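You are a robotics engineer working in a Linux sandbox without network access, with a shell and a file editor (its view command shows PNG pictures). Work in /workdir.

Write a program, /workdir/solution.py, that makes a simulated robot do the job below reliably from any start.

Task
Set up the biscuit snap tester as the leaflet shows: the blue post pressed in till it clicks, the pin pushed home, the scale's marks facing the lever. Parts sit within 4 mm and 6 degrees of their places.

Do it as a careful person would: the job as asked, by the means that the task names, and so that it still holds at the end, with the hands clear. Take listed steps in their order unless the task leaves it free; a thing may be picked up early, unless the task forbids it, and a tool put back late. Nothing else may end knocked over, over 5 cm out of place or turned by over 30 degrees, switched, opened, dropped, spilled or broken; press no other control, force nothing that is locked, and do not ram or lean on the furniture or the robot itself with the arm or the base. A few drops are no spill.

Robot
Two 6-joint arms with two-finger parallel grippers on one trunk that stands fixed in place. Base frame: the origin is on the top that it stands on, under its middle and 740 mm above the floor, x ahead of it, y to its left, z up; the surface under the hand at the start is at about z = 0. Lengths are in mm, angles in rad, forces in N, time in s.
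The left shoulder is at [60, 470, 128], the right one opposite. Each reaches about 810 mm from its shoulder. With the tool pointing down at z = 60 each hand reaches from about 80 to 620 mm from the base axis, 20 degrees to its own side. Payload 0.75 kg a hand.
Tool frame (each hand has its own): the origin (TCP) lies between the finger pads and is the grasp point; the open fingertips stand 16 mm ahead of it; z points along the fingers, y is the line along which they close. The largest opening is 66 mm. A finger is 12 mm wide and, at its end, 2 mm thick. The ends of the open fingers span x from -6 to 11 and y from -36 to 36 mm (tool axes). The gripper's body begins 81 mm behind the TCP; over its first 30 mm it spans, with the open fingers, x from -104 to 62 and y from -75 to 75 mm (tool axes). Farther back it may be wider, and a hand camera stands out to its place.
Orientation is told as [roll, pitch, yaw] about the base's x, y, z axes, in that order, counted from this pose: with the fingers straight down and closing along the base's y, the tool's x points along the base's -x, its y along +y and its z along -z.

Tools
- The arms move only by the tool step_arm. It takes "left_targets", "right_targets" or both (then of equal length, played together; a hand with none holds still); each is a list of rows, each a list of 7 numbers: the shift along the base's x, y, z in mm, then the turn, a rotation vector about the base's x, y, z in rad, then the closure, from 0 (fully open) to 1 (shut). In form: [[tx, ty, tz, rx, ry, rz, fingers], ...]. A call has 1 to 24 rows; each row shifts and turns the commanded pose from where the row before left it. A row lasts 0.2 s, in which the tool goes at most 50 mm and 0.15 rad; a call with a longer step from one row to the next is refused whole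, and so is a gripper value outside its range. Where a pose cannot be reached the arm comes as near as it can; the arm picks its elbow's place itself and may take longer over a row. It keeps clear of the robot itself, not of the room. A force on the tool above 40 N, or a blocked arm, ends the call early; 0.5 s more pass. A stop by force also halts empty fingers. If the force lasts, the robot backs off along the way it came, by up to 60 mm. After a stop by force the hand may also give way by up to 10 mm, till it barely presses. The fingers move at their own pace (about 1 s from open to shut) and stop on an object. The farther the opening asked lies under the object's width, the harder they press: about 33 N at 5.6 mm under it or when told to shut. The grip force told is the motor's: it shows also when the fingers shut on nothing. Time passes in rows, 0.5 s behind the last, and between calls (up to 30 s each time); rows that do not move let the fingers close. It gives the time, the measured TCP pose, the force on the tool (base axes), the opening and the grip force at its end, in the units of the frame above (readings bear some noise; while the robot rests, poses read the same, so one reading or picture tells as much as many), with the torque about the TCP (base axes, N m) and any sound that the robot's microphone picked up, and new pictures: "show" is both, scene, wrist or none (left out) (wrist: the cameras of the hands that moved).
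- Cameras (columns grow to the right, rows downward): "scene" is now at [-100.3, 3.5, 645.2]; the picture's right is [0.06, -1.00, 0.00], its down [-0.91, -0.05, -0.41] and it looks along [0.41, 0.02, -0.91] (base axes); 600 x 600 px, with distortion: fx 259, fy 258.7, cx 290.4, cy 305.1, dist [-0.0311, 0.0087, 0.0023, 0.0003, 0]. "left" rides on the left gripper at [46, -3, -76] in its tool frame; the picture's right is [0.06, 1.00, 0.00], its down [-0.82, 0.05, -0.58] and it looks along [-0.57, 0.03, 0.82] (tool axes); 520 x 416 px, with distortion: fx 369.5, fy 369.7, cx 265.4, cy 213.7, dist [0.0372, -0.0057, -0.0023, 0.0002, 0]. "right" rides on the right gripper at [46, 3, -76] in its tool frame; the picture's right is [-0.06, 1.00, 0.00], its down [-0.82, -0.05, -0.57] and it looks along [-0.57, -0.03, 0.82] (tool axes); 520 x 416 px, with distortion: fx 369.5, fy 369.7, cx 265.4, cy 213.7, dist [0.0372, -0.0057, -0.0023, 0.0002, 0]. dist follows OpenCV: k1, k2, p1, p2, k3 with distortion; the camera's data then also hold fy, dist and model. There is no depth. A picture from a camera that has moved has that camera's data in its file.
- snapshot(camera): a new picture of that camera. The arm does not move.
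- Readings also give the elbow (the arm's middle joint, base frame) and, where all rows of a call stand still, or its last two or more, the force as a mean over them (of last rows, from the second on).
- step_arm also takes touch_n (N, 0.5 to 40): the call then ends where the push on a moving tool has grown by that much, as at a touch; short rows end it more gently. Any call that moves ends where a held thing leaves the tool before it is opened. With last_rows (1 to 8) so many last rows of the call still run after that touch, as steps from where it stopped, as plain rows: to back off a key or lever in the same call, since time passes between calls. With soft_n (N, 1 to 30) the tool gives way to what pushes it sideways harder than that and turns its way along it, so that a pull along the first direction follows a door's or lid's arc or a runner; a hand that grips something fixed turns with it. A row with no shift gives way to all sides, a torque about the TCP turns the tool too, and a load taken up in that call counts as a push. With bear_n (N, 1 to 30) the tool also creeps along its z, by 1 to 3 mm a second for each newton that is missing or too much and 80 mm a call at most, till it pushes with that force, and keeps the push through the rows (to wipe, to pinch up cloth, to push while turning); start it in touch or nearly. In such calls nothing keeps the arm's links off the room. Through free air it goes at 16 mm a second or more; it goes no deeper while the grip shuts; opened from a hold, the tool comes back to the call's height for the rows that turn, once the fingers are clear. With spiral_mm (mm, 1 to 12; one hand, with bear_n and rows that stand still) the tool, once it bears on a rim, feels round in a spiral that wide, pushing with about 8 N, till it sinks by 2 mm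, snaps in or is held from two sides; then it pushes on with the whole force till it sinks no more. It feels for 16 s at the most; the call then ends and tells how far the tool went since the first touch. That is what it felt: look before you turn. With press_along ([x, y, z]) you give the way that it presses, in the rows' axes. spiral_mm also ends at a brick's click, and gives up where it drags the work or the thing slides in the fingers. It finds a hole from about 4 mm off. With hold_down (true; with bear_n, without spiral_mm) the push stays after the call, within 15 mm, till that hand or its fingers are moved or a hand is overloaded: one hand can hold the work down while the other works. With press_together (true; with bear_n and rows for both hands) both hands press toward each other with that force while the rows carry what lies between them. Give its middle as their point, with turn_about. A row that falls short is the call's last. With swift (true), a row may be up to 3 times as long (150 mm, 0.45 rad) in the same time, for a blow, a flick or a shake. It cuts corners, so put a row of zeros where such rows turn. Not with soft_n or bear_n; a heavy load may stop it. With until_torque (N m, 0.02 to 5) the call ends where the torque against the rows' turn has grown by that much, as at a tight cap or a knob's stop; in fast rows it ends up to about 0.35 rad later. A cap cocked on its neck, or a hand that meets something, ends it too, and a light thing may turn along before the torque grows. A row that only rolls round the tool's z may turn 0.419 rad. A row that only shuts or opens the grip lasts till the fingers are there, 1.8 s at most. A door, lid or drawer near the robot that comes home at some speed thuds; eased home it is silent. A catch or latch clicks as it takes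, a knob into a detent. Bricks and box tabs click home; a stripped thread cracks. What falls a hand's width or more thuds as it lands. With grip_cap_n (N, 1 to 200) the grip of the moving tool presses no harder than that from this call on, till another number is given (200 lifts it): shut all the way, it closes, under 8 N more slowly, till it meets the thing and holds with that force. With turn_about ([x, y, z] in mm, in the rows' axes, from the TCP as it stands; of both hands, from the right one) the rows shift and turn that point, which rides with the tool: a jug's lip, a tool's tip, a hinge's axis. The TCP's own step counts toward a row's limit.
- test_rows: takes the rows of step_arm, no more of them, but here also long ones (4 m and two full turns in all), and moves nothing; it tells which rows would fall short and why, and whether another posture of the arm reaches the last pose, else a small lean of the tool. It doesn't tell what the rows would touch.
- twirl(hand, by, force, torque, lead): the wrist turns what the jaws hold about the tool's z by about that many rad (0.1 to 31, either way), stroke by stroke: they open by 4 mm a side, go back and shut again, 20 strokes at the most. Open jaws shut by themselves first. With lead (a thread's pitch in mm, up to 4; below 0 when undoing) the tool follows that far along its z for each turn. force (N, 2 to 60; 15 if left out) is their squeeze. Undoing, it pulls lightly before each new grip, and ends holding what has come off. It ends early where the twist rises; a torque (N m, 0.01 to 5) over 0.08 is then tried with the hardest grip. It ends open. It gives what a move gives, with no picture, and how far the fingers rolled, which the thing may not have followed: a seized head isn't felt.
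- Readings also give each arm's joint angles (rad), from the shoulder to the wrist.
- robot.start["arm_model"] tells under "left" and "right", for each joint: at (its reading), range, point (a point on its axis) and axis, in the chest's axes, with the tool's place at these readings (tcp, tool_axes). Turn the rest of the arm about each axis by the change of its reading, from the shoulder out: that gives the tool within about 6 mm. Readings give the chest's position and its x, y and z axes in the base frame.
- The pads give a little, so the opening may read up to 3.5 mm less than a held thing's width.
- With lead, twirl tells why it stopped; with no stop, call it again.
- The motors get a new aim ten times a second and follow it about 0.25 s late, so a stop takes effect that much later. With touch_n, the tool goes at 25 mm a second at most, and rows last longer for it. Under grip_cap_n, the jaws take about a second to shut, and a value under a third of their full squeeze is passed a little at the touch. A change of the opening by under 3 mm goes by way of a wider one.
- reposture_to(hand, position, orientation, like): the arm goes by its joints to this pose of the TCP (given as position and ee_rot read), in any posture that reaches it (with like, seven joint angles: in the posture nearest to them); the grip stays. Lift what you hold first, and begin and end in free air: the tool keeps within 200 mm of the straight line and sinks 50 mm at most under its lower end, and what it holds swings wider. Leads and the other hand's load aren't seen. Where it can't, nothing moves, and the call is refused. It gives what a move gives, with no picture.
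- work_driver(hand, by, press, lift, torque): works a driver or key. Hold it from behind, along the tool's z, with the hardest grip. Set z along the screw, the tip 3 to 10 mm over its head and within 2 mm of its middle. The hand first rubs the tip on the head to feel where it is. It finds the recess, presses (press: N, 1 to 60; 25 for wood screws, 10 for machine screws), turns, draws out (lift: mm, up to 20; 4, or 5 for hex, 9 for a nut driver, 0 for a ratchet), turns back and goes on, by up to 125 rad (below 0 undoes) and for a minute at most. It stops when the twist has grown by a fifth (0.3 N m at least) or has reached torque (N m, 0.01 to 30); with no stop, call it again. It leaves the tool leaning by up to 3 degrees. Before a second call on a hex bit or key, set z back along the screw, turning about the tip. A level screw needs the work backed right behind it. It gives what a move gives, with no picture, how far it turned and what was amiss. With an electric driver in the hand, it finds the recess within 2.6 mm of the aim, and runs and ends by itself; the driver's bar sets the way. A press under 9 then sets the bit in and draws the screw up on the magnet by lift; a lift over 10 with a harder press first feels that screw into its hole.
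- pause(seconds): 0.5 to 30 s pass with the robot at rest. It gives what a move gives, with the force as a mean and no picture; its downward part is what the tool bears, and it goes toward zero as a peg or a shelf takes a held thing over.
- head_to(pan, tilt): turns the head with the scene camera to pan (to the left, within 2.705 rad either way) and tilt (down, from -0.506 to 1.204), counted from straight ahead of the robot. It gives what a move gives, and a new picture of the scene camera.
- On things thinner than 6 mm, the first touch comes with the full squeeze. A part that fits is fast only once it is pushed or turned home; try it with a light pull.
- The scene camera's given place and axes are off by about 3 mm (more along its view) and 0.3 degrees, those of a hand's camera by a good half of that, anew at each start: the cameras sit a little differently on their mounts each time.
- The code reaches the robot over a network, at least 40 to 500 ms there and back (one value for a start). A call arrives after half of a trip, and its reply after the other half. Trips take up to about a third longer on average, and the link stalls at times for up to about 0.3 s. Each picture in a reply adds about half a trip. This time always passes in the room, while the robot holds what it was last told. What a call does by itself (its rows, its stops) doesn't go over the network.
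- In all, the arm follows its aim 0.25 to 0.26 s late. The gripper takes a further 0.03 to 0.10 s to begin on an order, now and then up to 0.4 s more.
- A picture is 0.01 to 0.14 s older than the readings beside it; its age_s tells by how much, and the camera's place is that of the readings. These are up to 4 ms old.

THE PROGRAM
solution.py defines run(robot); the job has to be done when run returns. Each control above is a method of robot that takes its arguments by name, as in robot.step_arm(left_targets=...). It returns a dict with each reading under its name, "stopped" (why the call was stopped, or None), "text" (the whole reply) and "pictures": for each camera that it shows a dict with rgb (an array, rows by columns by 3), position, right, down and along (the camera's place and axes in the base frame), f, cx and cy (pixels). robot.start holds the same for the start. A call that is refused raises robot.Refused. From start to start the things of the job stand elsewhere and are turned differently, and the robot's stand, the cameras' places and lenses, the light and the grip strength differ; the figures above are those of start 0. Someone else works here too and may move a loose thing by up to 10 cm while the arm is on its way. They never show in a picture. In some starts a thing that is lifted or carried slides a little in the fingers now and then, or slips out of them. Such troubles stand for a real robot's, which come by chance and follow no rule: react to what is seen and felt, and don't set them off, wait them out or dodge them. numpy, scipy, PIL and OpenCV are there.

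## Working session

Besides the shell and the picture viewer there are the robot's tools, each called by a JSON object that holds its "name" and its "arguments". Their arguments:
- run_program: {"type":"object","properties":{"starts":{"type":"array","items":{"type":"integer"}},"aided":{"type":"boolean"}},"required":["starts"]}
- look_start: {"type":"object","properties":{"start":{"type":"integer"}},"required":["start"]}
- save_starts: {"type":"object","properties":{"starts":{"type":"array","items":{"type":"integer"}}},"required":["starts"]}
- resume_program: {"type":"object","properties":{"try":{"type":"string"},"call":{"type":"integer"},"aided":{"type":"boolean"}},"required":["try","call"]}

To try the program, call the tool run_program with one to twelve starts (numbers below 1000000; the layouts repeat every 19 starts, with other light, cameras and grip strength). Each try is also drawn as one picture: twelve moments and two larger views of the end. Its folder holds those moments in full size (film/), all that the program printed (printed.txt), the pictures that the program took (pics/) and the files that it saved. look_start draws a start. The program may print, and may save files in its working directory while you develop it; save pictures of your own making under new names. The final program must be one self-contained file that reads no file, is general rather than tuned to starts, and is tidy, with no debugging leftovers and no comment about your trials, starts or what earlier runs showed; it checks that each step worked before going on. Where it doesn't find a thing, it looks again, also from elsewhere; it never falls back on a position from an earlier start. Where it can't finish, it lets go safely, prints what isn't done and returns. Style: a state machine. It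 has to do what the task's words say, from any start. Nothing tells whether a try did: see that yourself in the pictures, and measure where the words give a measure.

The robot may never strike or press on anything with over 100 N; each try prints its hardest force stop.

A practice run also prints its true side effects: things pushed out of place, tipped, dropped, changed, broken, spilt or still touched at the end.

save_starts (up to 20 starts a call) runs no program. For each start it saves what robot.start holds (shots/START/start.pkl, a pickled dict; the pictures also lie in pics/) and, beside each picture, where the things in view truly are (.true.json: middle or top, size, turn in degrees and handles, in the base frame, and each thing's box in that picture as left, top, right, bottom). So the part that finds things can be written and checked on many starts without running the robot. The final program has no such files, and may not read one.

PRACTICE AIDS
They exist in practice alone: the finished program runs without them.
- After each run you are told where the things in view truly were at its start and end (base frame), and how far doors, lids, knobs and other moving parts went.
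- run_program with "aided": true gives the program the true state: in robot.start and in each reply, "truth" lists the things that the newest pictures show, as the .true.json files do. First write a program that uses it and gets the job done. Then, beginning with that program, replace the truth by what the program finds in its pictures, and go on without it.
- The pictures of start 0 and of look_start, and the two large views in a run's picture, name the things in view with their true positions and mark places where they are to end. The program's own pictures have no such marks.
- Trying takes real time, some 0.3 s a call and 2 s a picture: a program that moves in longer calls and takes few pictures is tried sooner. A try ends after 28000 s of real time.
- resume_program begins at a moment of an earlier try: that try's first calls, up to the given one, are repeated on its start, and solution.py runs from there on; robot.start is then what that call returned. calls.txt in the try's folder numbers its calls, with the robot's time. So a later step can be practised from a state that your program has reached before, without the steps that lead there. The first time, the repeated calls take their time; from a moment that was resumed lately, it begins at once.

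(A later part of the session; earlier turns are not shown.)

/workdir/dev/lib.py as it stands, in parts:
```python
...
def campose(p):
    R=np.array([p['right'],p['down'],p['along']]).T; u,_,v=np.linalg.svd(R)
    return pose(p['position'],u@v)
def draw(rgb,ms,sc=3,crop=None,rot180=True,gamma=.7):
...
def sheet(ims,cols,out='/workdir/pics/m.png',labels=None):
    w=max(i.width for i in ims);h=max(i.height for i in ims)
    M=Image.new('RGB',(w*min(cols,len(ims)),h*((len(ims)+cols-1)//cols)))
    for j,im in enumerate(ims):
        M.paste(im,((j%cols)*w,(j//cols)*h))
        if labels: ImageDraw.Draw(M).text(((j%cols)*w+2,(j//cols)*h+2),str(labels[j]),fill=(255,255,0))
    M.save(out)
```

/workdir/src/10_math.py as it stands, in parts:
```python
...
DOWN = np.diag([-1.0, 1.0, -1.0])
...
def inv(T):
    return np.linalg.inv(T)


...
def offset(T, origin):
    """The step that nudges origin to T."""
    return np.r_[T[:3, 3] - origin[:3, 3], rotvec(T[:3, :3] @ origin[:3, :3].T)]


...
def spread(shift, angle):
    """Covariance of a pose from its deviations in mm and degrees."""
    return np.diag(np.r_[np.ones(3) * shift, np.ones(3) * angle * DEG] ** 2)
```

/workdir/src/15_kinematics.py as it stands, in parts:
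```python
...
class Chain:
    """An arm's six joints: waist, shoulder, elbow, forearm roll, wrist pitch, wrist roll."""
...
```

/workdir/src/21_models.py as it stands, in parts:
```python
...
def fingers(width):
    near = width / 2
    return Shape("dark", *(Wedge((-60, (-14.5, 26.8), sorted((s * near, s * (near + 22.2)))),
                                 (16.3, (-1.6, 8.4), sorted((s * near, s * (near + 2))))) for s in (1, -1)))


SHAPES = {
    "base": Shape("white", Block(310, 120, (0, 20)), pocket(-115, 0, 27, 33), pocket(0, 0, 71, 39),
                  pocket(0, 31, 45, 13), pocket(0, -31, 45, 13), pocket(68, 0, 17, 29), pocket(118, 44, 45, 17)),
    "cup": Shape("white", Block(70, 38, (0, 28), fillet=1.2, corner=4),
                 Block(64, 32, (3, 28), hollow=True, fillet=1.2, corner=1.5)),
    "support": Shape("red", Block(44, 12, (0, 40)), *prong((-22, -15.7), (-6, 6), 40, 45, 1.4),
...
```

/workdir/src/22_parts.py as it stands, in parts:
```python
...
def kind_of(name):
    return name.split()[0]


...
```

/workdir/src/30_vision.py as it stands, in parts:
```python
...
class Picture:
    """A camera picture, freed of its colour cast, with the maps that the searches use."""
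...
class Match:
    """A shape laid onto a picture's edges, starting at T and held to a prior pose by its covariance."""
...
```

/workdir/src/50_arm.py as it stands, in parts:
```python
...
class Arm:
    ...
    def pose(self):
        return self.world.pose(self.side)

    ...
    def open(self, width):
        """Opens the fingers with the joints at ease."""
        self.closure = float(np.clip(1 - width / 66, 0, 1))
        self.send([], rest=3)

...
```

```bash
cd /workdir; cut -c1-190 runs/008_start11/log.txt | head -120 | sed 's/  */ /g'
```

```text
 0 0 SURVEY 
 3 8 CHOOSE 
 3 8 plan cup left w 38 lean 5 cost 1.3 [379.4 464.9 35.5] spot None
 3 8 CALIBRATE cup left
 5 13 see#0 p4 base sc 0.81 sur 3 len 2062 [ 17.2 -15.2 -1.6 0.4 -5. 4. ] 1.7s
 7 20 see#1 p5 base sc 0.98 sur 1 len 1662 [-0.6 -1.3 -0.2 -0.1 0.2 -0.3] 0.2s
 7 20 cal [-1.7 0.4 -0.7 4.9 -1.6 2. ] [ 0.3 -6.2 1. ]
 7 20 APPROACH cup left
 9 26 see#2 p6 cup sc 0.95 sur 3 len 1145 [ 7.5 -7.5 0.8 -0.8 0.3 -3.9] 1.5s
 9 26 plan cup left w 38 lean 5 cost 1.2 [381.2 464.6 35.6] spot None
 9 26 GRASP cup left
 11 30 trim 1 calls 0.2 [ 1.5 0.6 -6.7 -0.1 0.1 -0.3] -> [-0.6 0.1 -0.5 -0.1 -0. 0.3]
 13 32 see#3 p7 cup sc 0.91 sur 1 len 1316 [-0.1 -0. 0.6 -0.2 0.1 -0. ] 0.2s
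 19 41 trim 6 calls 0.7 [ 1.5 1.4 -3.8 0.2 0.2 -0.6] -> [ 0.6 0.3 -0.6 -0.4 0.4 0.1]
 20 43 shut 37.2 29.1
 21 44 CARRY cup left
 23 50 see#4 p8 base sc 0.98 sur 0 len 840 [-0.3 -0.9 0.2 -0. 0. -0.1] 0.4s
 23 50 see#5 p8 cup sc 0.78 sur 0 len 1183 [ 0.2 0.7 0.2 0.2 0.1 -0.1] 0.2s
 23 50 see#6 p8 cup wide sc 0.78 sur 0 len 1183 [ 0.2 0.7 0.2 0.2 0.1 -0. ] 0.8s
 23 50 FIT cup left
 26 56 trim 3 calls 0.6 [ 3.4 -2. 4.1 -1.3 0.3 -0.1] -> [ 0.5 0.2 -0.6 -0.1 -0.1 0.1]
 27 56 see#7 p9 base sc 0.98 sur 0 len 1004 [-0.1 0.1 0.2 0. 0.1 -0.1] 0.3s
 27 56 see#8 p9 cup sc 0.79 sur 0 len 1180 [-0. -0.1 -0. -0.1 0.1 -0. ] 0.0s
 27 56 see#9 p9 cup wide sc 0.79 sur 0 len 1180 [-0. -0.1 -0. -0.2 0.1 -0. ] 0.6s
 36 70 trim 9 calls 4.1 [ 0.8 -0.2 3.8 -0. -0.2 0.2] -> [ 0.4 0.7 -1. -0.3 -0.2 -0.1]
 37 72 push [ 0. 12.2 0. 0. 0. 0. ] miss [-0.3 -7.8 -3.5 1.5 0.7 -0.6] F [-2.88, 6.83, 4.16] at [-0.1 1.5 15.2 -0.4 -0.2 -0.1]
 38 73 push [0. 9.4 0. 0. 0. 0. ] miss [-0.2 -8.7 -0.6 2.4 -2.8 -0.7] F [-0.75, 2.24, 6.78] at [-0.8 2.1 15.1 -0.3 -0. -0.1]
 40 76 see#10 p10 base sc 0.98 sur 0 len 1026 [ 0.2 0.1 0.1 -0. -0. 0. ] 0.3s
 40 76 see#11 p10 cup sc 0.78 sur 0 len 1183 [ 0. 0. 0. 0.1 -0. 0. ] 0.1s
 40 76 see#12 p10 cup wide sc 0.78 sur 0 len 1183 [ 0. 0. 0. 0.1 -0. 0. ] 0.7s
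 49 89 trim 9 calls 1.2 [-1.4 1.7 -1.5 -0.4 0.3 -0.2] -> [-0.3 0.1 1.4 -0.2 0.3 0.1]
 50 91 push [ 0. 16.7 0. 0. 0. 0. ] miss [ 0.9 -9.4 -0.4 -0.9 -2.5 1.1] F [-1.71, 5.26, 5.51] at [-0.7 0.4 15.1 -0.4 0.1 0.1]
 51 92 push [0. 9.4 0. 0. 0. 0. ] miss [ 0. -9.4 0. 0. 0. 0. ] F [-1.9, 5.58, 5.45] at [-0.7 0.4 15.1 -0.4 0.1 0.1]
 53 95 see#13 p11 base sc 0.98 sur 0 len 1016 [ 0.1 0.2 0.2 0. -0. -0. ] 0.2s
 53 95 see#14 p11 cup sc 0.78 sur 0 len 1183 [-0. 0. -0. 0. 0. 0.] 0.1s
 53 95 see#15 p11 cup wide sc 0.78 sur 0 len 1183 [-0. 0. -0. 0. 0. 0.] 0.5s
 62 108 trim 9 calls 2.0 [-1. 1. 0.4 -0.2 0.3 0. ] -> [-0. -0.3 1. -0.6 0.3 -0.1]
 63 110 push [ 0. 16. 0. 0. 0. 0.] miss [-0.5 -9.2 -0.9 0.4 -0.8 -0.6] F [-3.45, 8.29, 2.99] at [ 0.1 0. 15.2 -0.9 0.2 -0.1]
 64 112 push [0. 9.4 0. 0. 0. 0. ] miss [ 0.3 -8.1 -2.3 -1.5 3.5 -1.4] F [-0.92, 3.97, 4.87] at [ 0.3 -0.2 15.1 -1. 0.1 0. ]
 66 115 see#16 p12 base sc 0.98 sur 0 len 1001 [ 0. -0. 0. 0. 0. -0.] 0.2s
 66 115 see#17 p12 cup sc 0.79 sur 0 len 1183 [-0. 0. -0. -0. 0. 0.] 0.0s
 66 115 see#18 p12 cup wide sc 0.78 sur 0 len 1182 [-0. 0. -0. -0. 0.1 0. ] 0.5s
 75 128 trim 9 calls 7.3 [ 0.6 0.1 1.2 -0.8 0.1 -0. ] -> [-1.6 1. 0.6 -1. 0.6 -0.1]
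 76 129 push [ 0. 15.1 0. 0. 0. 0. ] miss [-0.6 -6.9 -6.4 -4.1 6.6 -1.6] F [-5.87, 15.56, 1.62] at [-0.5 1.3 15.5 -1.4 0.2 0. ]
 77 131 push [0. 9.4 0. 0. 0. 0. ] miss [ 0. -8.1 -1.9 -2. 1.2 0.4] F [-5.03, 14.35, 2.35] at [-0.1 1.6 15.3 -1.4 0.1 0. ]
 79 134 see#19 p13 base sc 0.98 sur 0 len 1015 [-0.1 0.1 0. -0. 0. -0. ] 0.3s
 79 134 see#20 p13 cup sc 0.78 sur 0 len 1182 [-0. 0. -0. 0. 0.1 0. ] 0.1s
 79 134 see#21 p13 cup wide sc 0.77 sur 0 len 1182 [-0. 0. 0. 0.1 0.1 0. ] 0.7s
 88 147 trim 9 calls 3.6 [ 0.6 3.3 6. -0.5 0.1 0.1] -> [-0.4 0.9 0.4 -0.2 0.7 0. ]
 89 149 push [ 0. 14.8 0. 0. 0. 0. ] miss [ -0.1 -10.8 1.7 0. -5.7 3.9] F [-4.36, 12.85, 2.51] at [-0.6 1.8 15.3 -0.3 0.7 -0.3]
 90 150 push [0. 9.4 0. 0. 0. 0. ] miss [-0.2 -6.5 -4.9 -0.8 -0.9 -1. ] F [-3.12, 8.19, 2.3] at [-0.7 3.2 15.2 -0.1 0.7 -0.2]
 92 153 see#22 p14 base sc 0.98 sur 0 len 1056 [ 0. 0. 0.2 0. 0. -0. ] 0.3s
 92 153 see#23 p14 cup sc 0.77 sur 0 len 1182 [ 0. 0. -0.1 0. 0.1 0.1] 0.1s
 92 153 see#24 p14 cup wide sc 0.77 sur 0 len 1182 [-0. 0.1 -0.1 0.1 0.1 0.1] 0.6s
 101 167 trim 9 calls 2.7 [-1.2 4. 0.4 0.3 0.9 -0.4] -> [ 0.6 0.2 -0.5 -0.5 0.5 0.1]
 102 169 push [ 0. 13.2 0. 0. 0. 0. ] miss [ 0.1 -9.1 0. -1.4 -1.6 0.4] F [-2.44, 5.84, 6.23] at [ 0.7 0.7 14.8 -0.6 0.4 0.1]
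 103 170 push [0. 9.4 0. 0. 0. 0. ] miss [ 0.2 -10. 1.2 -0.5 -2.4 2.3] F [-3.36, 9.1, 5.7] at [ 0.7 1. 14.8 -0.5 0.4 0. ]
 105 173 see#25 p15 base sc 0.98 sur 0 len 1000 [-0. -0.1 -0.1 0. -0.1 -0.1] 0.3s
 105 173 see#26 p15 cup sc 0.77 sur 1 len 1182 [-0. 0. -0.1 -0. 0.2 0. ] 0.1s
 105 173 see#27 p15 cup wide sc 0.77 sur 0 len 1181 [-0.1 0. -0. 0. 0.2 0. ] 0.8s
 106 176 trim 1 calls 0.6 [ 0.8 1.8 4.9 0.1 0.5 -0.1] -> [ 0.1 -0.1 -0.1 0. 0.8 -0.1]
 107 178 push [ 0. 13.8 0. 0. 0. 0. ] miss [ 0.3 -7. 0.9 1.9 -1. -2.2] F [-0.39, 2.86, 2.81] at [-0.3 -0.6 13.5 -0.4 0.8 -0. ]
 108 179 push [0. 9.4 0. 0. 0. 0. ] miss [-0.7 -3.5 -2.6 1.1 0.6 -1. ] F [-2.31, 6.39, 1.89] at [-0.2 -0.5 11.2 -0.6 0.8 -0. ]
 109 181 push [ 6.8 11.4 26.9 -15.8 -44.5 6.3] miss [-1.6 -6.3 -8. 4. 12.1 -1.2] F [2.25, -6.28, 16.53] at [-0.3 0.4 2.7 0. 0.3 -0. ]
 110 183 push [ 1.6 6.3 8. -3.9 -12.1 1.1] miss [-0.9 -7.4 -6. 2.4 9.6 -1.9] F [2.47, -8.14, 16.03] at [-0.3 0.5 2.7 0.2 0.2 0.1]
 111 184 push [ 0.9 7.4 6. -2.4 -9.6 1.9] miss [-0.7 -7.3 -6.2 2.4 9.7 -1.7] F [0.62, -1.76, 12.21] at [-0.4 0.5 2.7 0.2 0.2 0.1]
 112 186 push [ 0.7 7.3 6.2 -2.4 -9.7 1.7] miss [-0.6 -8. -4.9 2.1 8.1 0.5] F [2.68, -7.62, 15.51] at [-0.4 0.5 2.7 0.2 0.2 -0.1]
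 113 187 see#28 p16 base sc 0.97 sur 0 len 1015 [-0.2 0. -0.2 -0. 0.1 -0. ] 0.4s
 113 187 see#29 p16 cup sc 0.79 sur 0 len 1058 [-0.1 0. -0.1 -0. -0. 0. ] 0.1s
 113 187 see#30 p16 cup wide sc 0.79 sur 0 len 1058 [-0.1 0. -0.1 -0. -0. 0. ] 0.8s
 113 187 RELEASE cup left
 115 191 open 52.0 51.7
 117 193 CHECK cup left
 118 194 see#31 p17 base sc 0.95 sur 0 len 1605 [ 0.4 -0. 0.1 -0. -0.1 -0. ] 0.3s
 118 194 see#32 p17 cup sc 0.93 sur 12 len 1105 [ 0.3 -0.4 2.8 -0.1 -0.2 0. ] 0.1s
 118 194 see#33 p17 cup wide sc 0.93 sur 1 len 1105 [ 0.4 -0.5 3.1 -0.2 -0.3 0. ] 0.6s
 118 194 seat [ 0.1 -0.4 2.2 -0.1 0.1 0. ]
 118 194 CHOOSE cup left
 118 194 plan support 1 left w 44 lean 12 cost 1.3 [90.5 93.6 38.9] spot None
 118 194 APPROACH support 1 left
 120 200 see#34 p18 support 1 sc 0.93 sur 2 len 645 [ 4.7 -0.9 0.6 -0.6 -0. 1.3] 0.6s
 120 200 plan support 1 left w 44 lean 12 cost 1.3 [93.5 94. 38.9] spot None
 120 200 GRASP support 1 left
 122 203 trim 1 calls 0.3 [ 0.4 -0.1 -6.1 -0.2 -0. 0.4] -> [-1. -0.1 -1.7 -0.2 -0. -0.3]
 124 206 see#35 p19 support 1 sc 0.82 sur 1 len 966 [ 0.4 -0.5 -0. -0.2 0. 0.1] 0.2s
 124 206 see#36 p19 support 1 wide sc 0.82 sur 0 len 966 [ 0.4 -0.6 -0. -0.2 0. 0.1] 0.7s
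 126 209 trim 2 calls 0.9 [-1.3 -1.6 -6. 0.2 -0.2 0.2] -> [ 0.7 0.3 0.2 -0.3 0.5 -0.2]
 127 211 shut 43.0 28.5
 128 213 CARRY support 1 left
 130 217 see#37 p20 base sc 0.98 sur 1 len 272 [ 0.5 -1.4 0.3 -0.1 -0.1 0.1] 0.3s
 130 217 see#38 p20 support 1 sc 0.86 sur 46 len 763 [-0.1 0.3 -5.3 1.7 0.3 0.9] 0.2s
 130 217 see#39 p20 support 1 wide sc 0.89 sur 2 len 762 [-0.1 0.1 -5.6 1.7 0.3 0.9] 1.0s
 130 217 FIT support 1 left
 133 223 trim 3 calls 0.9 [ 2.6 2.6 1.9 -1.4 -1.1 0.4] -> [-0.1 -0.8 1.7 -0.2 0.1 0.1]
 134 224 see#40 p21 base sc 0.98 sur 1 len 244 [ 0. 0.6 -0.1 -0.1 0.1 0.1] 0.2s
 134 224 see#41 p21 support 1 sc 0.89 sur 1 len 762 [ 0. -0.1 0. -0.2 -0. 0. ] 0.1s
 134 224 see#42 p21 support 1 wide sc 0.89 sur 0 len 762 [ 0. -0.1 0. -0.3 -0. 0. ] 0.6s
 143 237 trim 9 calls 5.3 [-0. -1.7 6.8 0.1 0. 0. ] -> [ 0.4 -1.3 -0.8 0.7 -0.8 0.1]
 144 239 push [ 0. 11.9 0. 0. 0. 0. ] miss [ 1.2 -10. 2.5 -0.7 -4.1 2.2] F [-1.46, 1.82, 5.56] at [-0.4 -1.1 15. 0.7 -0.8 0.1]
 145 241 push [0. 8.9 0. 0. 0. 0. ] miss [ 1.2 -8.8 -0.1 -3.1 -0.8 2.7] F [-0.47, -0.53, 7.58] at [-0.5 -0.8 15. 0.8 -0.9 0.1]
 147 244 see#43 p22 base sc 0.98 sur 0 len 204 [ 0.2 0. -0. 0.1 -0.1 0.1] 0.2s
 147 244 see#44 p22 support 1 sc 0.86 sur 1 len 727 [ 0. 0.1 -0.1 0.3 -0. 0. ] 0.0s
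 147 244 see#45 p22 support 1 wide sc 0.86 sur 0 len 689 [ 0. 0.1 -0.2 0.4 -0. 0.2] 0.5s
 156 257 trim 9 calls 2.1 [-2.1 -2. 4.1 1.1 -0.9 -0.1] -> [-0.4 -0.5 -0.1 1.5 -0.1 -0.1]
 157 259 push [ 0. 13.2 0. 0. 0. 0. ] miss [-0.5 -7.8 -3.6 5.7 8.4 1. ] F [-4.44, 11.12, 2.91] at [-0.8 -1.8 15.1 0.8 -0.1 -0.3]
 158 261 push [0. 8.9 0. 0. 0. 0. ] miss [ 0.4 -8.9 0.1 -2. 6.1 0.8] F [-1.99, 4.72, 5.99] at [-0. -3. 14.9 0.5 -0.3 -0.3]
 160 264 see#46 p23 base sc 0.99 sur 0 len 188 [ 0.1 -0.2 -0.1 -0.1 -0.1 0.1] 0.3s
 160 264 see#47 p23 support 1 sc 0.87 sur 0 len 609 [-0. 0. -0.1 0.2 -0. -0. ] 0.1s
 160 264 see#48 p23 support 1 wide sc 0.87 sur 0 len 609 [-0. 0.1 -0.2 0.5 -0. -0. ] 0.7s
 169 277 trim 9 calls 1.7 [-0.4 -3. 3.9 0.9 0. -0.3] -> [ 0.1 0.3 -0.7 0.8 -0.3 -0.4]
 170 279 push [ 0. 12.1 0. 0. 0. 0. ] miss [ 0.2 -12.4 9. -0.4 -7.6 1.8] F [-4.56, 9.11, 1.94] at [ 0.2 -0.3 14.3 0.8 -0.3 -0.4]
 171 280 push [0. 8.9 0. 0. 0. 0. ] miss [ 0.4 -6.5 2.8 -1.5 -8.1 0.4] F [2.91, -6.93, 4.08] at [-0.2 0.5 12.4 0.9 -0.3 -0.3]
 172 282 push [ -5.5 24.9 6.1 14.4 -19.2 -13.5] miss [ -2.4 -14.6 7. 5.2 -4.9 2.1] F [1.66, 0.6, 9.94] at [-0.1 0.7 3. 0.5 0.6 -0.3]
 173 284 push [ 2.4 14.6 -7. -5.2 4.9 -2. ] miss [ 2.3 -14.1 6.9 -7.3 -4.6 2.1] F [-2.44, 3.52, 2.72] at [-0.1 0.7 2.9 0.8 -0.1 0.2]
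 174 286 push [-2.3 14. -6.9 7.3 4.6 -2.1] miss [ -1. -13.8 5.4 1.3 -3.2 -1.8] F [-3.91, 10.96, 2.79] at [-0. 0.7 3.1 0.6 0.3 0. ]
 175 288 push [ 1. 13.7 -5.4 -1.3 3.2 1.8] miss [ 1.8 -13.3 5.3 -5.6 -3.3 0.5] F [0.24, -1.73, 6.31] at [-0.2 0.8 2.9 0.7 -0. 0.2]
 176 288 see#49 p24 base sc 0.00 sur 0 len 0 [0. 0. 0. 0. 0. 0.] 0.0s
 176 288 see#50 p24 base wide sc 0.00 sur 0 len 0 [0. 0. 0. 0. 0. 0.] 0.0s
 176 288 see#51 p24 support 1 sc 0.87 sur 0 len 555 [-0. -0. -0.1 0.1 0. -0. ] 0.2s
 176 288 see#52 p24 support 1 wide sc 0.87 sur 0 len 554 [-0.1 0. -0.1 0.2 0.1 -0.1] 0.5s
```

```bash
cd /workdir; cat > dev/a.py <<'E'
from lib import *
np.set_printoptions(precision=1,formatter={'float':lambda v:'%5.1f'%v})
D=pickle.load(open('runs/008_start11/dev.pkl','rb'))
for m in D['moves']:
    if 27<m['n']<50 or 66<m['n']<76:
        print(m['n'],'want',(m['path'][-1]-m['q0'])*1e3,'got',(m['q']-m['q0'])*1e3,'lead',(m['o']-m['q'])*1e3)
E
python3 dev/a.py; grep -n '!!' runs/008_start11/log.txt | cut -c1-400
```

```text
28 want [  0.0   7.4   0.0   3.5  -4.8   2.1] got [  0.3   8.4  -2.1   1.0  -6.6   4.1] lead [  2.2  12.0  -5.3  -7.5  -0.2  10.7]
29 want [  0.0   0.0   0.0   1.6   3.9  -1.4] got [ -0.0  -1.4   2.5  -0.6   4.2   1.2] lead [  2.5  -2.2 -10.0  -5.3   6.6   2.2]
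30 want [  0.0   0.0   0.0   2.2  -3.0  -2.7] got [ -0.6   1.7  -4.1   6.9   4.6  -9.2] lead [  3.1  -5.3  -3.3  -9.5  -7.8   8.4]
31 want [  0.0   0.0   0.0  -3.4  -3.3   5.8] got [  0.4  -0.2  -0.3  -7.2  -2.7   7.0] lead [  2.1  -3.3  -7.2  -9.8  -8.9   9.4]
32 want [  0.0   0.0   0.0   2.8   0.0   0.0] got [ -0.4   0.6  -0.9   5.4  -3.3   0.4] lead [  2.9  -4.2  -6.6  -7.3   2.2   7.4]
33 want [  0.0   0.0   0.0  -1.8   3.9  -1.5] got [ -0.5  -1.3   0.7  -5.3   8.3   0.7] lead [  3.0  -2.3  -8.1  -8.9   2.3   3.8]
34 want [  0.0   1.8   0.0   4.6  -5.0  -3.0] got [  0.1   5.1  -0.6   8.6  -7.8  -1.9] lead [  2.4   8.8  -6.8  -7.8  -6.1   2.4]
35 want [  0.0  -2.9   0.0  -4.2   3.4  -1.0] got [  0.1   0.3  -1.1  -6.6   0.5  -5.4] lead [  2.4 -22.4  -6.3 -10.6   5.2   6.9]
36 want [  0.0  -2.6   0.0   2.1   4.1   4.6] got [  0.6  -0.4  -0.6  -1.9   1.6   8.0] lead [  1.9 -26.4  -6.9  -1.5   8.2   6.0]
37 want [  0.0  12.2   0.0   0.0   0.0   0.0] got [ -0.3   4.4  -3.5   1.5   0.7  -0.6] lead [  2.8  16.5  -4.0  -7.4   0.3   5.0]
38 want [  0.0   9.4   0.0   0.0   0.0   0.0] got [ -0.2   0.7  -0.6   2.4  -2.8  -0.7] lead [  2.7  17.4  -6.9  -8.3   3.9   5.0]
39 want [  0.0  -7.5   0.0   0.0   0.0   0.0] got [ -1.0   0.6  -2.4  -0.0   1.8  -1.0] lead [  3.5 -36.4  -5.1  -5.9  -0.8   5.3]
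41 want [  0.0  -3.2   0.0  -3.7   9.7  -1.8] got [ -0.3  -9.7  -0.7  -5.4  13.9  -4.1] lead [  2.8 -31.8  -6.8  -8.9   4.1   4.9]
42 want [  0.0   0.0  12.9   2.6 -16.8   0.0] got [  0.2  -1.0  16.1   5.4 -18.6  -1.0] lead [  2.3 -10.5   2.3  -3.9  -4.2   7.6]
43 want [  0.0   0.0   0.0  -3.1  -1.6   1.8] got [  0.6   0.7  -0.9  -1.2  -7.8   0.9] lead [  1.9 -12.2  -8.2 -10.8   1.9   9.1]
44 want [  0.0   0.0   0.0  -3.4   7.0   1.9] got [ -0.3  -1.7   2.7  -1.7   0.5   0.1] lead [  2.8  -9.8 -11.8 -12.5  16.1  10.9]
45 want [  0.0   0.0   0.0  -1.0   3.7   1.1] got [ -0.2   2.6  -4.4  -5.4  20.0   6.2] lead [  2.7 -14.1  -4.7  -8.1   0.5   6.1]
46 want [  0.0   0.0   0.0   4.7 -11.6  -4.9] got [  0.1  -2.4   3.3   4.1 -23.9  -5.9] lead [  2.4  -9.1 -12.4  -3.3   5.1   3.7]
47 want [  0.0   0.0   0.0   0.0   8.8   0.0] got [  0.1   0.1  -0.9   0.7  10.9  -0.1] lead [  2.5 -11.6  -8.2  -6.4  10.6   5.0]
48 want [  0.0   0.0   0.0   0.0  -1.2   1.5] got [ -0.3   1.4  -3.1   3.1   5.1  -1.0] lead [  2.9 -12.9  -6.0  -8.7  -1.1   8.7]
49 want [  0.0   0.0   0.0  -2.8  -3.0   1.9] got [ -0.7  -1.5  -1.2  -0.1  -1.5  -0.7] lead [  3.2 -10.0  -7.9 -10.8  -3.2  11.4]
67 want [  0.0   0.0   0.0   2.7  -1.4  -1.1] got [  0.9  -0.1  -3.0  -0.3  -2.0   1.0] lead [  1.6 -17.0  -6.0  -4.0   0.5   3.9]
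68 want [  0.0   3.9   0.0   0.9   3.7   0.0] got [ -0.5   3.7  -0.6   3.8  10.4  -1.3] lead [  3.1   8.0  -8.4  -6.4   3.1   7.7]
69 want [  0.0   0.0   0.0  -1.7  -6.1   0.0] got [  0.0  -1.9   1.8  -6.8 -12.6  -0.6] lead [  2.5 -15.1 -10.9  -7.5   1.9   6.9]
70 want [  0.0   0.0   0.0   5.1   4.7   0.0] got [ -0.7   1.6  -3.8   5.8   7.9   0.0] lead [  3.2 -18.6  -5.3  -3.2   6.4   6.4]
71 want [  0.0   0.0   0.0   0.8   0.0  -2.8] got [  0.4  -0.3  -0.5   1.0   0.5   0.2] lead [  2.1 -16.7  -8.6  -3.3   2.0   0.7]
72 want [  0.0   2.6   0.0  -1.1   0.0  -2.1] got [ -0.3   4.4   0.4   0.1   0.3  -9.3] lead [  2.9   6.2  -9.5  -8.8   2.2   7.7]
73 want [  0.0   0.0   0.0   0.0   0.0   9.3] got [  0.4   0.1  -3.0   0.5  -0.3  14.3] lead [  2.1 -18.0  -6.1  -6.8   2.9   6.1]
74 want [  0.0   0.0   0.0  -2.0   3.4  -4.6] got [ -0.5  -0.9   0.7  -2.3   4.0  -7.0] lead [  3.1 -17.0  -9.7  -8.8   5.8   5.1]
75 want [  0.0   0.0   0.0   1.6  -1.2   1.5] got [ -0.0   1.6  -3.6   7.2  -3.0   2.4] lead [  2.6 -19.5  -5.4  -8.9   0.5   7.7]
254: 340   571   !! step_arm None {'heard': 'snap'} []
358: 441   774   !! step_arm None {'right hand out of reach, approached as far as the arm can': 'row 1 (row 1: the arm is stretched; short by 11.0 mm and 0.035 rad)'} []
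359: 443   776   !! step_arm stopped in row 4 (right hand): the force on the tool passed its limit at 47 N (the readings are from after the stop); the commanded pose is now the measured one {'stops so far': '1, the hardest at 47 N', 'stopped in row 4 (right hand)': 'the force on the tool passed its limit at 47 N (the readings are from after the stop); the commanded pose is now the measured one'} [
```

```bash
cd /workdir; cat > dev/a.py <<'E'
from lib import *
np.set_printoptions(precision=1,formatter={'float':lambda v:'%5.2f'%v})
ch=Chain([60,470,128])
def tool(r,h): return pose(r[h+'_position'],Rotation.from_euler('xyz',r[h+'_ee_rot']).as_matrix()@DOWN)
def qq(r): q=np.array(r['left_joint angles'])[[0,1,3,4,5,6]]; return q*[-1,1,1,-1,1,-1]
for f in('tiny','tri16','tri17','tri18'):
    T=pickle.load(open(f'data/{f}.pkl','rb'))
    E=np.array([offset(tool(r,'left'),ch.tool(qq(r))) for _,r in T])*[1,1,1,1e3,1e3,1e3]
    print(f,len(T),'pose-FK(q): mean',E.mean(0),'sd',E.std(0))
    P=[r for _,r in T if r.get('pictures')]
    if P:
        for nm,g in(('pose',lambda r:tool(r,'left')),('fk',lambda r:ch.tool(qq(r)))):
            M=[inv(campose(r['pictures']['left']))@g(r) for r in P]
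            print('   cam vs',nm,len(P),(np.array([offset(m,M[0]) for m in M])*[1,1,1,1e3,1e3,1e3]).std(0))
        print({k:v for k,v in P[0]['pictures']['left'].items() if k in('position','right')}.__repr__(),P[0]['pictures']['left']['position'].tolist(),P[0]['pictures']['left']['right'].tolist())
T=pickle.load(open('data/tiny.pkl','rb'))
for t,r in T[18:34]+T[74:90]: print(t,((qq(r)-qq(T[0][1]))*1e3).round().astype(int),r['left_position'],r['left_ee_rot'],r['left_elbow'])
E
python3 dev/a.py
```

```text
tiny 111 pose-FK(q): mean [ 0.07 -0.10  0.31 -1.28 -0.09  0.76] sd [ 0.27  0.22  0.36  1.09  0.68  1.05]
tri16 42 pose-FK(q): mean [ 0.00 -0.08  0.14 -0.47 -0.02  0.75] sd [ 0.31  0.26  0.33  0.99  0.81  1.09]
   cam vs pose 20 [ 0.22  0.17  0.12  0.57  0.56  0.62]
   cam vs fk 20 [ 0.29  0.30  0.27  0.76  0.80  0.80]
{'position': array([265.00, 104.90, 160.80]), 'right': array([ 1.00,  0.01, -0.02])} [265.0, 104.9, 160.8] [0.9998, 0.0087, -0.0151]
tri17 42 pose-FK(q): mean [-0.04 -0.08  0.17 -0.59  0.04  0.91] sd [ 0.23  0.27  0.31  1.18  0.88  1.04]
   cam vs pose 20 [ 0.16  0.16  0.14  0.68  0.60  0.73]
   cam vs fk 20 [ 0.23  0.29  0.18  1.10  0.62  0.82]
{'position': array([227.90, 202.70, 164.10]), 'right': array([ 1.00, -0.08, -0.01])} [227.9, 202.7, 164.1] [0.9969, -0.0783, -0.0117]
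tri18 42 pose-FK(q): mean [-0.00 -0.17  0.30 -0.89 -0.16  0.81] sd [ 0.31  0.23  0.30  0.98  0.82  1.22]
   cam vs pose 20 [ 0.15  0.17  0.13  0.63  0.68  0.52]
   cam vs fk 20 [ 0.28  0.29  0.24  0.88  0.54  0.85]
{'position': array([268.80, 82.70, 160.40]), 'right': array([ 0.99,  0.15, -0.02])} [268.8, 82.7, 160.4] [0.9885, 0.1502, -0.019]
x.3 [-2  3 -9  0 -2  2] [258.0, 62.1, 130.5] [-0.018, 0.0, -1.497] [133.6, 327.7, 387.8]
x.3 [-2  3 -9  0 -2  4] [258.1, 62.0, 130.5] [-0.018, 0.0, -1.499] [133.6, 327.7, 387.8]
x.3 [-2  5 -9  0 -2  4] [258.2, 61.9, 130.5] [-0.018, 0.0, -1.499] [133.6, 327.7, 387.8]
x.3 [ -2   5 -10   0  -2   4] [258.4, 61.8, 130.6] [-0.018, -0.002, -1.499] [133.6, 327.7, 387.8]
x.3 [  2   5 -10   0  -2   7] [259.6, 62.2, 131.0] [-0.018, -0.002, -1.501] [134.4, 325.0, 385.8]
x.3 [  2   5 -12   0  -2   7] [259.8, 62.1, 131.1] [-0.018, -0.002, -1.501] [134.4, 325.0, 385.8]
x.3 [  2   5 -12  -1  -2   7] [259.9, 61.9, 131.3] [-0.018, -0.002, -1.501] [134.4, 325.0, 385.8]
x.3 [  2   5 -14  -1   0   7] [260.0, 61.8, 131.4] [-0.018, -0.002, -1.499] [134.4, 325.0, 385.8]
x.3 [  2   5 -14  -1   0   7] [259.9, 61.7, 131.7] [-0.018, -0.002, -1.499] [134.4, 325.0, 385.8]
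x.3 [  2   7 -16  -1   0   7] [260.1, 61.7, 131.8] [-0.017, -0.004, -1.501] [134.4, 325.0, 385.8]
x.3 [  3   7 -16  -1   0   7] [260.4, 61.7, 131.8] [-0.017, -0.004, -1.501] [134.4, 325.0, 385.8]
x.3 [  3   7 -16  -1   0   7] [260.7, 61.7, 131.6] [-0.017, -0.004, -1.499] [134.4, 325.0, 385.8]
x.3 [  5   7 -17  -1   0  11] [261.8, 61.8, 132.0] [-0.017, -0.004, -1.499] [133.1, 326.4, 388.7]
x.3 [  5   7 -17  -1   0  11] [262.0, 61.7, 132.1] [-0.017, -0.004, -1.499] [133.1, 326.4, 388.7]
x.3 [  5   8 -19  -1   2  11] [262.1, 61.7, 132.1] [-0.017, -0.004, -1.499] [133.1, 326.4, 388.7]
x.3 [  5   8 -19  -1   2  11] [262.2, 61.5, 132.2] [-0.017, -0.004, -1.499] [133.1, 326.4, 388.7]
z-1 [-11  10   5  -1 -16  -5] [254.1, 61.0, 123.7] [-0.021, 0.005, -1.499] [131.4, 322.5, 388.2]
z-1 [-11  10   5  -1 -16  -5] [254.0, 61.0, 123.6] [-0.021, 0.007, -1.499] [131.4, 322.5, 388.2]
z-1 [-11  10   7  -1 -19  -5] [254.2, 60.5, 123.4] [-0.019, 0.003, -1.499] [131.4, 322.5, 388.2]
z-1 [-11  10   9  -1 -25  -5] [254.3, 60.4, 122.4] [-0.019, 0.002, -1.499] [131.4, 322.5, 388.2]
z-1 [-11  10  12  -1 -28  -5] [254.1, 60.8, 121.5] [-0.019, 0.002, -1.499] [131.4, 322.5, 388.2]
z-1 [-11  10  18  -1 -32  -7] [253.8, 61.0, 120.0] [-0.019, 0.002, -1.499] [131.4, 322.5, 388.2]
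z-1 [-11  10  19  -1 -35  -7] [253.7, 60.8, 119.4] [-0.019, 0.002, -1.499] [131.4, 322.5, 388.2]
z-1 [-11  10  21  -1 -37  -7] [253.7, 60.7, 119.0] [-0.019, 0.0, -1.5] [131.4, 322.5, 388.2]
z-1 [-11  10  23  -1 -39  -7] [253.6, 61.0, 118.7] [-0.019, 0.0, -1.5] [131.4, 322.5, 388.2]
z-1 [-11  10  25  -1 -44  -7] [253.8, 60.7, 117.7] [-0.017, 0.0, -1.499] [131.4, 322.5, 388.2]
z-1 [-11  10  28  -1 -47  -7] [253.5, 60.9, 116.5] [-0.017, -0.002, -1.499] [131.4, 322.5, 388.2]
z-1 [-12  10  30  -1 -49  -7] [253.4, 61.1, 116.2] [-0.017, 0.0, -1.499] [131.4, 322.5, 388.2]
z-1 [-12  10  33  -1 -53  -7] [253.6, 60.9, 115.3] [-0.017, -0.002, -1.499] [131.4, 322.5, 388.2]
z-1 [-12  12  35  -1 -56  -7] [253.6, 60.7, 114.8] [-0.017, -0.004, -1.499] [131.4, 322.5, 388.2]
z-1 [-12  12  37  -1 -60  -7] [253.6, 60.5, 113.8] [-0.016, -0.005, -1.499] [131.4, 322.5, 388.2]
z-1 [-12  12  39  -1 -61  -7] [253.5, 60.7, 113.4] [-0.016, -0.004, -1.499] [131.4, 322.5, 388.2]
```

```bash
cd /workdir; cat > dev/lg <<'E'
#!/bin/bash
# lg RUN from to [all]
awk -v a=$2 -v b=$3 '$1>=a&&$1<=b' /workdir/runs/$1/log.txt | { if [ -z "$4" ]; then grep -v -E 'see#.*(wide|base  sc 0\.9)'; else cat; fi; } | sed -E 's/^ *([0-9]+) +[0-9]+/\1/; s/  */ /g; s/\[ /[/g; s/ \]/]/g; s/([0-9])\. /\1 /g; s/([0-9])\.\]/\1]/g; s/-0([] ])/0\1/g; s/([[ -])0\./\1./g; s/ [0-9.]+s$//' | cut -c1-230
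E
chmod +x dev/lg; dev/lg 008_start11 283 450 | grep -v push; cat > dev/sv.py <<'E'
"""sv.py RUN see# see# ... -> pics/m.png"""
from lib import *
def load(run): return pickle.load(open(f'/workdir/runs/{run}/dev.pkl','rb'))
def getpic(D,no):
    p=dict(D['pics'][no]); p['rgb']=cv2.imdecode(p['rgb'],1)[...,::-1]; return p
def scr(s): return [(SHAPES[a] if isinstance(a,str) else fingers(a),b,c) for a,b,c in s['screens']]
if __name__=='__main__':
    ims=[];lab=[];sc=1.2;crop=None
    for a in sys.argv[1:]:
        if 'start' in a: D=load(a); continue
        if a[0]=='z': sc=float(a[1:]); crop=(620,500); continue
        if a[0]=='p': p=getpic(D,int(a[1:])); ims.append(draw(p['rgb'],[],sc=1.2,rot180=p['cam']!='scene')); lab.append(a); continue
        s=D['sees'][int(a)]; p=getpic(D,s['no']); pic=Picture(p); sh=SHAPES[kind_of(s['name'])]
        m=Match(pic,sh,s['T'],s['T'],spread(.001,.001),scr(s),(.7,))
        ims.append(draw(p['rgb'],[m],sc=sc,crop=crop,rot180=p['cam']!='scene')); lab.append('%s %s %.2f'%(a,s['name'],s['score']))
    sheet(ims,3 if len(ims)!=4 else 2,labels=lab)
E
```

```text
284 see#100 p43 pivot sc .70 sur 0 len 1049 [0 .4 .2 .1 .1 -.2]
284 FIT pivot left
288 trim 4 calls 2.0 [-.2 1 8 -.5 -.6 -.2] -> [1.6 -1.6 -2.9 -.2 -.3 .1]
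289 see#103 p44 pivot sc .69 sur 0 len 1049 [0 0 0 0 0 0]
298 trim 9 calls 8.2 [2.2 -1.9 1.5 -.2 -.4 .1] -> [1.8 -2.1 -2.2 .2 -.1 0]
302 see#106 p45 pivot sc .69 sur 0 len 1049 [0 .1 0 .1 0 0]
311 trim 9 calls 2.0 [2.2 -2.3 4.9 .3 -.1 0] -> [.1 .6 1.5 1.3 .8 -.1]
315 see#109 p46 pivot sc .69 sur 0 len 1054 [0 .1 0 .1 0 .1]
324 trim 9 calls 4.0 [-.1 -.1 2.5 1.2 .9 -.3] -> [-1 .5 .9 1.6 1.2 .2]
328 see#112 p47 pivot sc .69 sur 12 len 1050 [-.2 .4 .1 .6 .4 .1]
337 trim 9 calls 1.1 [-1.4 1.9 2.3 1.2 .9 .4] -> [.1 .3 .8 1.4 1.1 .2]
340 !! step_arm None {'heard': 'snap'} []
343 see#115 p48 pivot sc .68 sur 4 len 1053 [-.1 .5 .2 .5 .1 -.1]
345 see#118 p49 pivot sc .36 sur 22 len 987 [-1.5 1 -.2 .2 .7 -.1]
345 RELEASE pivot left
347 open 40.0 40.3
349 CHECK pivot left
350 see#120 p50 base sc .89 sur 0 len 435 [-.1 -.2 -.1 -.1 -.1 0]
350 see#122 p50 pivot sc .80 sur 11 len 805 [0 1.6 2.3 0 -.1 -.3]
350 seat [0 1.2 1.6 -.3 -.1 -.2]
350 CHOOSE pivot left
350 plan biscuit left w 29 lean 5 cost 1.3 [244.6 426.1 32] spot None
350 APPROACH biscuit left
352 see#124 p51 biscuit sc .94 sur 2 len 475 [3.5 5.7 -.4 -.2 0 -2.3]
352 plan biscuit left w 29 lean 5 cost 1.2 [249.1 423.2 32] spot None
352 GRASP biscuit left
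354 trim 1 calls .5 [-.6 .4 -5.9 -.1 -.1 -.5] -> [1.5 .6 1.2 -.1 .2 .1]
356 see#125 p52 biscuit sc .90 sur 1 len 543 [.1 1 -.6 0 -.1 .1]
361 trim 5 calls .7 [.8 .7 -5 -.3 .2 .1] -> [.4 .4 -.3 -.1 .5 .2]
362 shut 28.3 9.9
363 CARRY biscuit left
365 see#128 p53 biscuit sc .98 sur 1 len 408 [-1 -.5 .6 -.4 -.2 -.3]
365 FIT biscuit left
368 trim 3 calls .9 [-3.5 -.6 8.3 -.9 -.9 -.8] -> [.7 -1.3 .3 -.6 -.3 .4]
369 see#129 p54 base sc .00 sur 0 len 0 [0 .2 .1 0 0 0]
369 see#131 p54 biscuit sc .98 sur 0 len 408 [0 -.1 .2 -.1 -.1 0]
374 trim 5 calls .8 [.7 -1.3 3.7 -.6 -.3 .4] -> [-.4 .4 .2 0 .2 .2]
378 trim 4 calls 1.6 [-.4 .4 6.2 0 .2 .2] -> [.4 -.2 1.4 .7 .2 .3]
378 RELEASE biscuit left
380 open 43.0 43.6
382 CHECK biscuit left
383 see#133 p55 biscuit sc .93 sur 3 len 491 [.6 .3 1.6 -.2 .1 .1]
383 seat [.3 .5 .8 0 .1 .1]
383 CHOOSE biscuit left
384 plan lever right w 12 lean 5 cost .0 [456 -294.1 48.6] spot None
384 CALIBRATE lever right
386 see#134 p56 base sc .85 sur 2 len 1305 [-14.4 -8.3 -2.1 .3 4.2 1.3]
388 see#135 p57 base sc .75 sur 2 len 1362 [.5 4.1 -1.9 1 .3 .3]
388 cal [-1.7 -.3 .2 3.7 1.6 -.2] [.9 -2.3 .8]
388 APPROACH lever right
391 see#136 p58 lever sc .96 sur 3 len 895 [6.7 -1.5 -.6 .4 -1.2 .2]
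391 plan lever right w 12 lean 5 cost .0 [455.6 -295.5 48.5] spot None
391 GRASP lever right
394 trim 2 calls .5 [-.5 -1.2 -6.2 -.1 0 .1] -> [-.5 .8 .3 -.1 -.3 -.1]
396 see#137 p59 lever sc .95 sur 2 len 772 [-.6 -.1 -.3 .3 -.7 .1]
402 trim 6 calls 1.4 [-1.8 -2.4 -5.6 .5 .5 .6] -> [-.4 .7 .2 -.2 -.1 .2]
403 shut 11.5 29.4
404 CARRY lever right
407 see#138 p60 base sc .53 sur 2 len 348 [1.3 -.8 -1.4 .1 -.2 -.1]
407 see#140 p60 lever sc .95 sur 4 len 543 [-1.2 .6 -1.5 .7 .5 -.2]
407 FIT lever right
409 trim 2 calls .5 [-4.5 -1.6 10.2 1.4 .2 -.8] -> [.1 .2 -1 -.1 0 .2]
410 see#141 p61 base sc .50 sur 4 len 344 [1.2 -.3 -2.1 .2 -.5 -.1]
410 see#143 p61 pivot sc .00 sur 0 len 0 [0 0 0 0 0 0]
410 see#144 p61 guide sc .69 sur 1 len 181 [4.1 -1.3 1.8 .1 -.4 -.2]
410 see#145 p61 lever sc .92 sur 1 len 544 [-.3 0 -.2 -.2 .1 .1]
412 trim 2 calls .9 [-3.9 1.5 2.2 -.6 .4 .4] -> [.9 -.1 -.5 -.7 .2 .1]
415 trim 3 calls 2.5 [.9 -.1 16.5 -.7 .2 .1] -> [.6 -.6 5 .1 -.4 .3]
416 see#146 p62 base sc .56 sur 7 len 503 [-3.8 -.1 -.3 -.2 .6 .1]
416 see#148 p62 pivot sc .00 sur 0 len 0 [0 0 0 0 0 0]
416 see#149 p62 guide sc .77 sur 1 len 238 [.9 0 .1 -.3 .1 .4]
416 see#150 p62 lever sc .65 sur 2 len 532 [-.7 .2 0 -.1 .2 .2]
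418 trim 2 calls 1.0 [-.6 -.4 10.3 .5 3.6 .5] -> [-.5 .1 .8 -.1 -.1 -.3]
418 RELEASE lever right
420 open 26.0 26.3
422 CHECK lever right
423 see#152 p63 base sc .71 sur 9 len 1004 [-4.3 .4 -1.5 .2 .5 0]
423 see#154 p63 lever sc .96 sur 5 len 774 [-1 .3 -2.6 .8 -.2 -.1]
423 seat [-.2 .1 -.7 .5 0 0]
423 CHOOSE lever right
423 plan pin right w 18 lean 5 cost 3.0 [374.8 -250.4 45.6] spot None
423 APPROACH pin right
426 see#155 p64 pin sc .70 sur 2 len 425 [2.7 -2.1 1.3 -.4 0 -2.5]
426 plan pin right w 18 lean 5 cost 2.8 [373.3 -252 45.6] spot None
426 GRASP pin right
428 trim 1 calls .8 [-1.4 1.1 -6 .3 0 0] -> [-1.3 1.2 -1.6 -.1 -.5 0]
430 see#157 p65 pin sc .72 sur 2 len 518 [0 .6 .1 -.5 0 .1]
436 trim 6 calls .4 [1.8 -1.3 -3.5 .1 -.2 .1] -> [-.1 .2 -.3 0 -.3 .1]
437 shut 16.6 29.3
438 CARRY pin right
440 see#159 p66 base sc .71 sur 12 len 839 [-5.4 -1 2.5 1.4 .7 .4]
440 see#161 p66 pin sc .64 sur 9 len 384 [.4 .9 .8 3.8 0 -.4]
440 FIT pin right
441 !! step_arm None {'right hand out of reach, approached as far as the arm can': 'row 1 (row 1: the arm is stretched; short by 11.0 mm and .035 rad)'} []
443 !! step_arm stopped in row 4 (right hand): the force on the tool passed its limit at 47 N (the readings are from after the stop); the commanded pose is now the measured one {'stops so far': '1, the hardest at 47 N', 'stopped i
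443 Traceback (most recent call last):
```

```bash
cd /workdir; python3 dev/sv.py 008_start11 8 41 103 118 131 135 140 150 161 p66 008_start12 p29 008_start2 p17; dev/lg 008_start11 338 344 | grep push; dev/lg 008_start12 150 160 all;  dev/lg 008_start2 0 60 | grep -v see
```

```text
338 push [0 14.3 0 0 0 0] miss [.2 -3.7 -.1 1.5 -1 -.4] F [-.19, .37, 2.0] at [0 -.4 12.2 .9 .9 .2]
339 push [1.1 36.5 -18 -3.5 4.7 4.5] miss [.2 -9.8 -5.6 1.7 8.9 -.9] F [-10.91, 14.85, 1.92] at [-.7 .4 4.2 .3 .3 -.1]
340 push [-.2 9.8 5.6 -1.6 -8.9 .9] miss [1.1 -9.6 -1.3 -2.7 3.2 1.7] F [6.42, -5.85, 15.47] at [-.5 .7 3 .5 .2 0]
341 push [-1.1 9.6 1.3 2.7 -3.2 -1.6] miss [1.3 -11.5 2.7 -4.1 -.8 1.5] F [6.36, -6.18, 14.64] at [-.5 .7 3 .6 .2 .1]
342 push [-1.3 11.5 -2.7 4.1 .8 -1.5] miss [.7 -7.5 -6.1 -1.3 8.6 -2.3] F [-8.66, 11.63, 1.56] at [-.3 .7 3.1 .3 0 .1]
150 trim 2 calls .8 [-1.3 -1.2 -5.2 0 .1 .3] -> [-.4 .4 -.4 0 0 .5]
151 shut 27.2 33.0
152 CARRY guide left
154 see#63 p29 base sc .98 sur 0 len 717 [-.2 .2 -.1 .1 0 -.1]
154 see#64 p29 guide sc .32 sur 0 len 1031 [.2 .6 .2 -.2 .1 -.4]
154 see#65 p29 guide wide sc .32 sur 0 len 1031 [.2 .6 .2 -.2 .1 -.4]
154 FINISH guide left
0 SURVEY 
3 CHOOSE 
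3 plan cup left w 38 lean 5 cost 2.2 [140 310.7 35.5] spot None
3 CALIBRATE cup left
7 cal [-1 .4 -.4 2.7 -.6 -1.2] [1.2 -3.9 -.2]
7 APPROACH cup left
12 plan cup left w 38 lean 5 cost 1.9 [142.2 285.4 35.5] spot None
12 GRASP cup left
14 trim 1 calls .8 [.5 .6 -8.7 .3 .6 -.3] -> [-2.3 .4 1.4 -.4 -.2 -.2]
17 trim 1 calls 1.0 [.4 .1 -5.2 -.2 -.1 0] -> [.4 -.5 -.3 .1 -.8 0]
18 shut 37.0 19.6
19 CARRY cup left
22 FIT cup left
24 trim 2 calls .7 [-4.3 -1.3 -1 -.8 5.3 -.3] -> [-.1 -.3 -.8 -.1 -.3 0]
34 trim 9 calls 5.9 [-.5 -.4 3.1 .3 2.3 .2] -> [1.3 0 .1 0 .2 0]
35 push [0 13.5 0 0 0 0] miss [.7 -9.5 1.1 -2.3 -1.7 2.4] F [1.02, -3.16, 3.69] at [1.4 0 15.1 -.2 .3 0]
36 push [0 9 0 0 0 0] miss [.2 -7.4 2.5 -.4 -1.6 1.9] F [1.16, -3.22, 3.47] at [.9 -.2 13.5 -.3 .5 -.1]
45 trim 7 calls .9 [-.5 -.4 -2.6 -.5 .6 -.2] -> [.2 .3 .9 -.4 .3 0]
46 push [0 15.1 0 0 0 0] miss [.3 -6.1 .7 -2.5 -2.9 .6] F [-1.53, 5.74, 3.39] at [.3 0 13.4 -.6 .6 0]
47 push [0 9 0 0 0 0] miss [-.3 -8.3 -.8 .1 .1 -.4] F [-1.34, 4.36, 4.64] at [.5 -.1 13.3 -.6 .6 0]
58 trim 9 calls 7.8 [1 -.5 0 -.7 .1 .1] -> [2 -.5 1.4 -.6 0 .1]
59 push [0 15.9 0 0 0 0] miss [-.4 -14.5 1.7 4.1 -6.5 -1.7] F [-1.79, 4.44, 7.51] at [2.8 .7 17.8 -.3 0 .1]
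60 push [0 8.9 0 0 0 0] miss [-1 -6.7 -3.3 5.1 -2.7 -1.5] F [-.67, 2.31, 5.17] at [3.7 1.8 17.6 0 -.1 .1]
```

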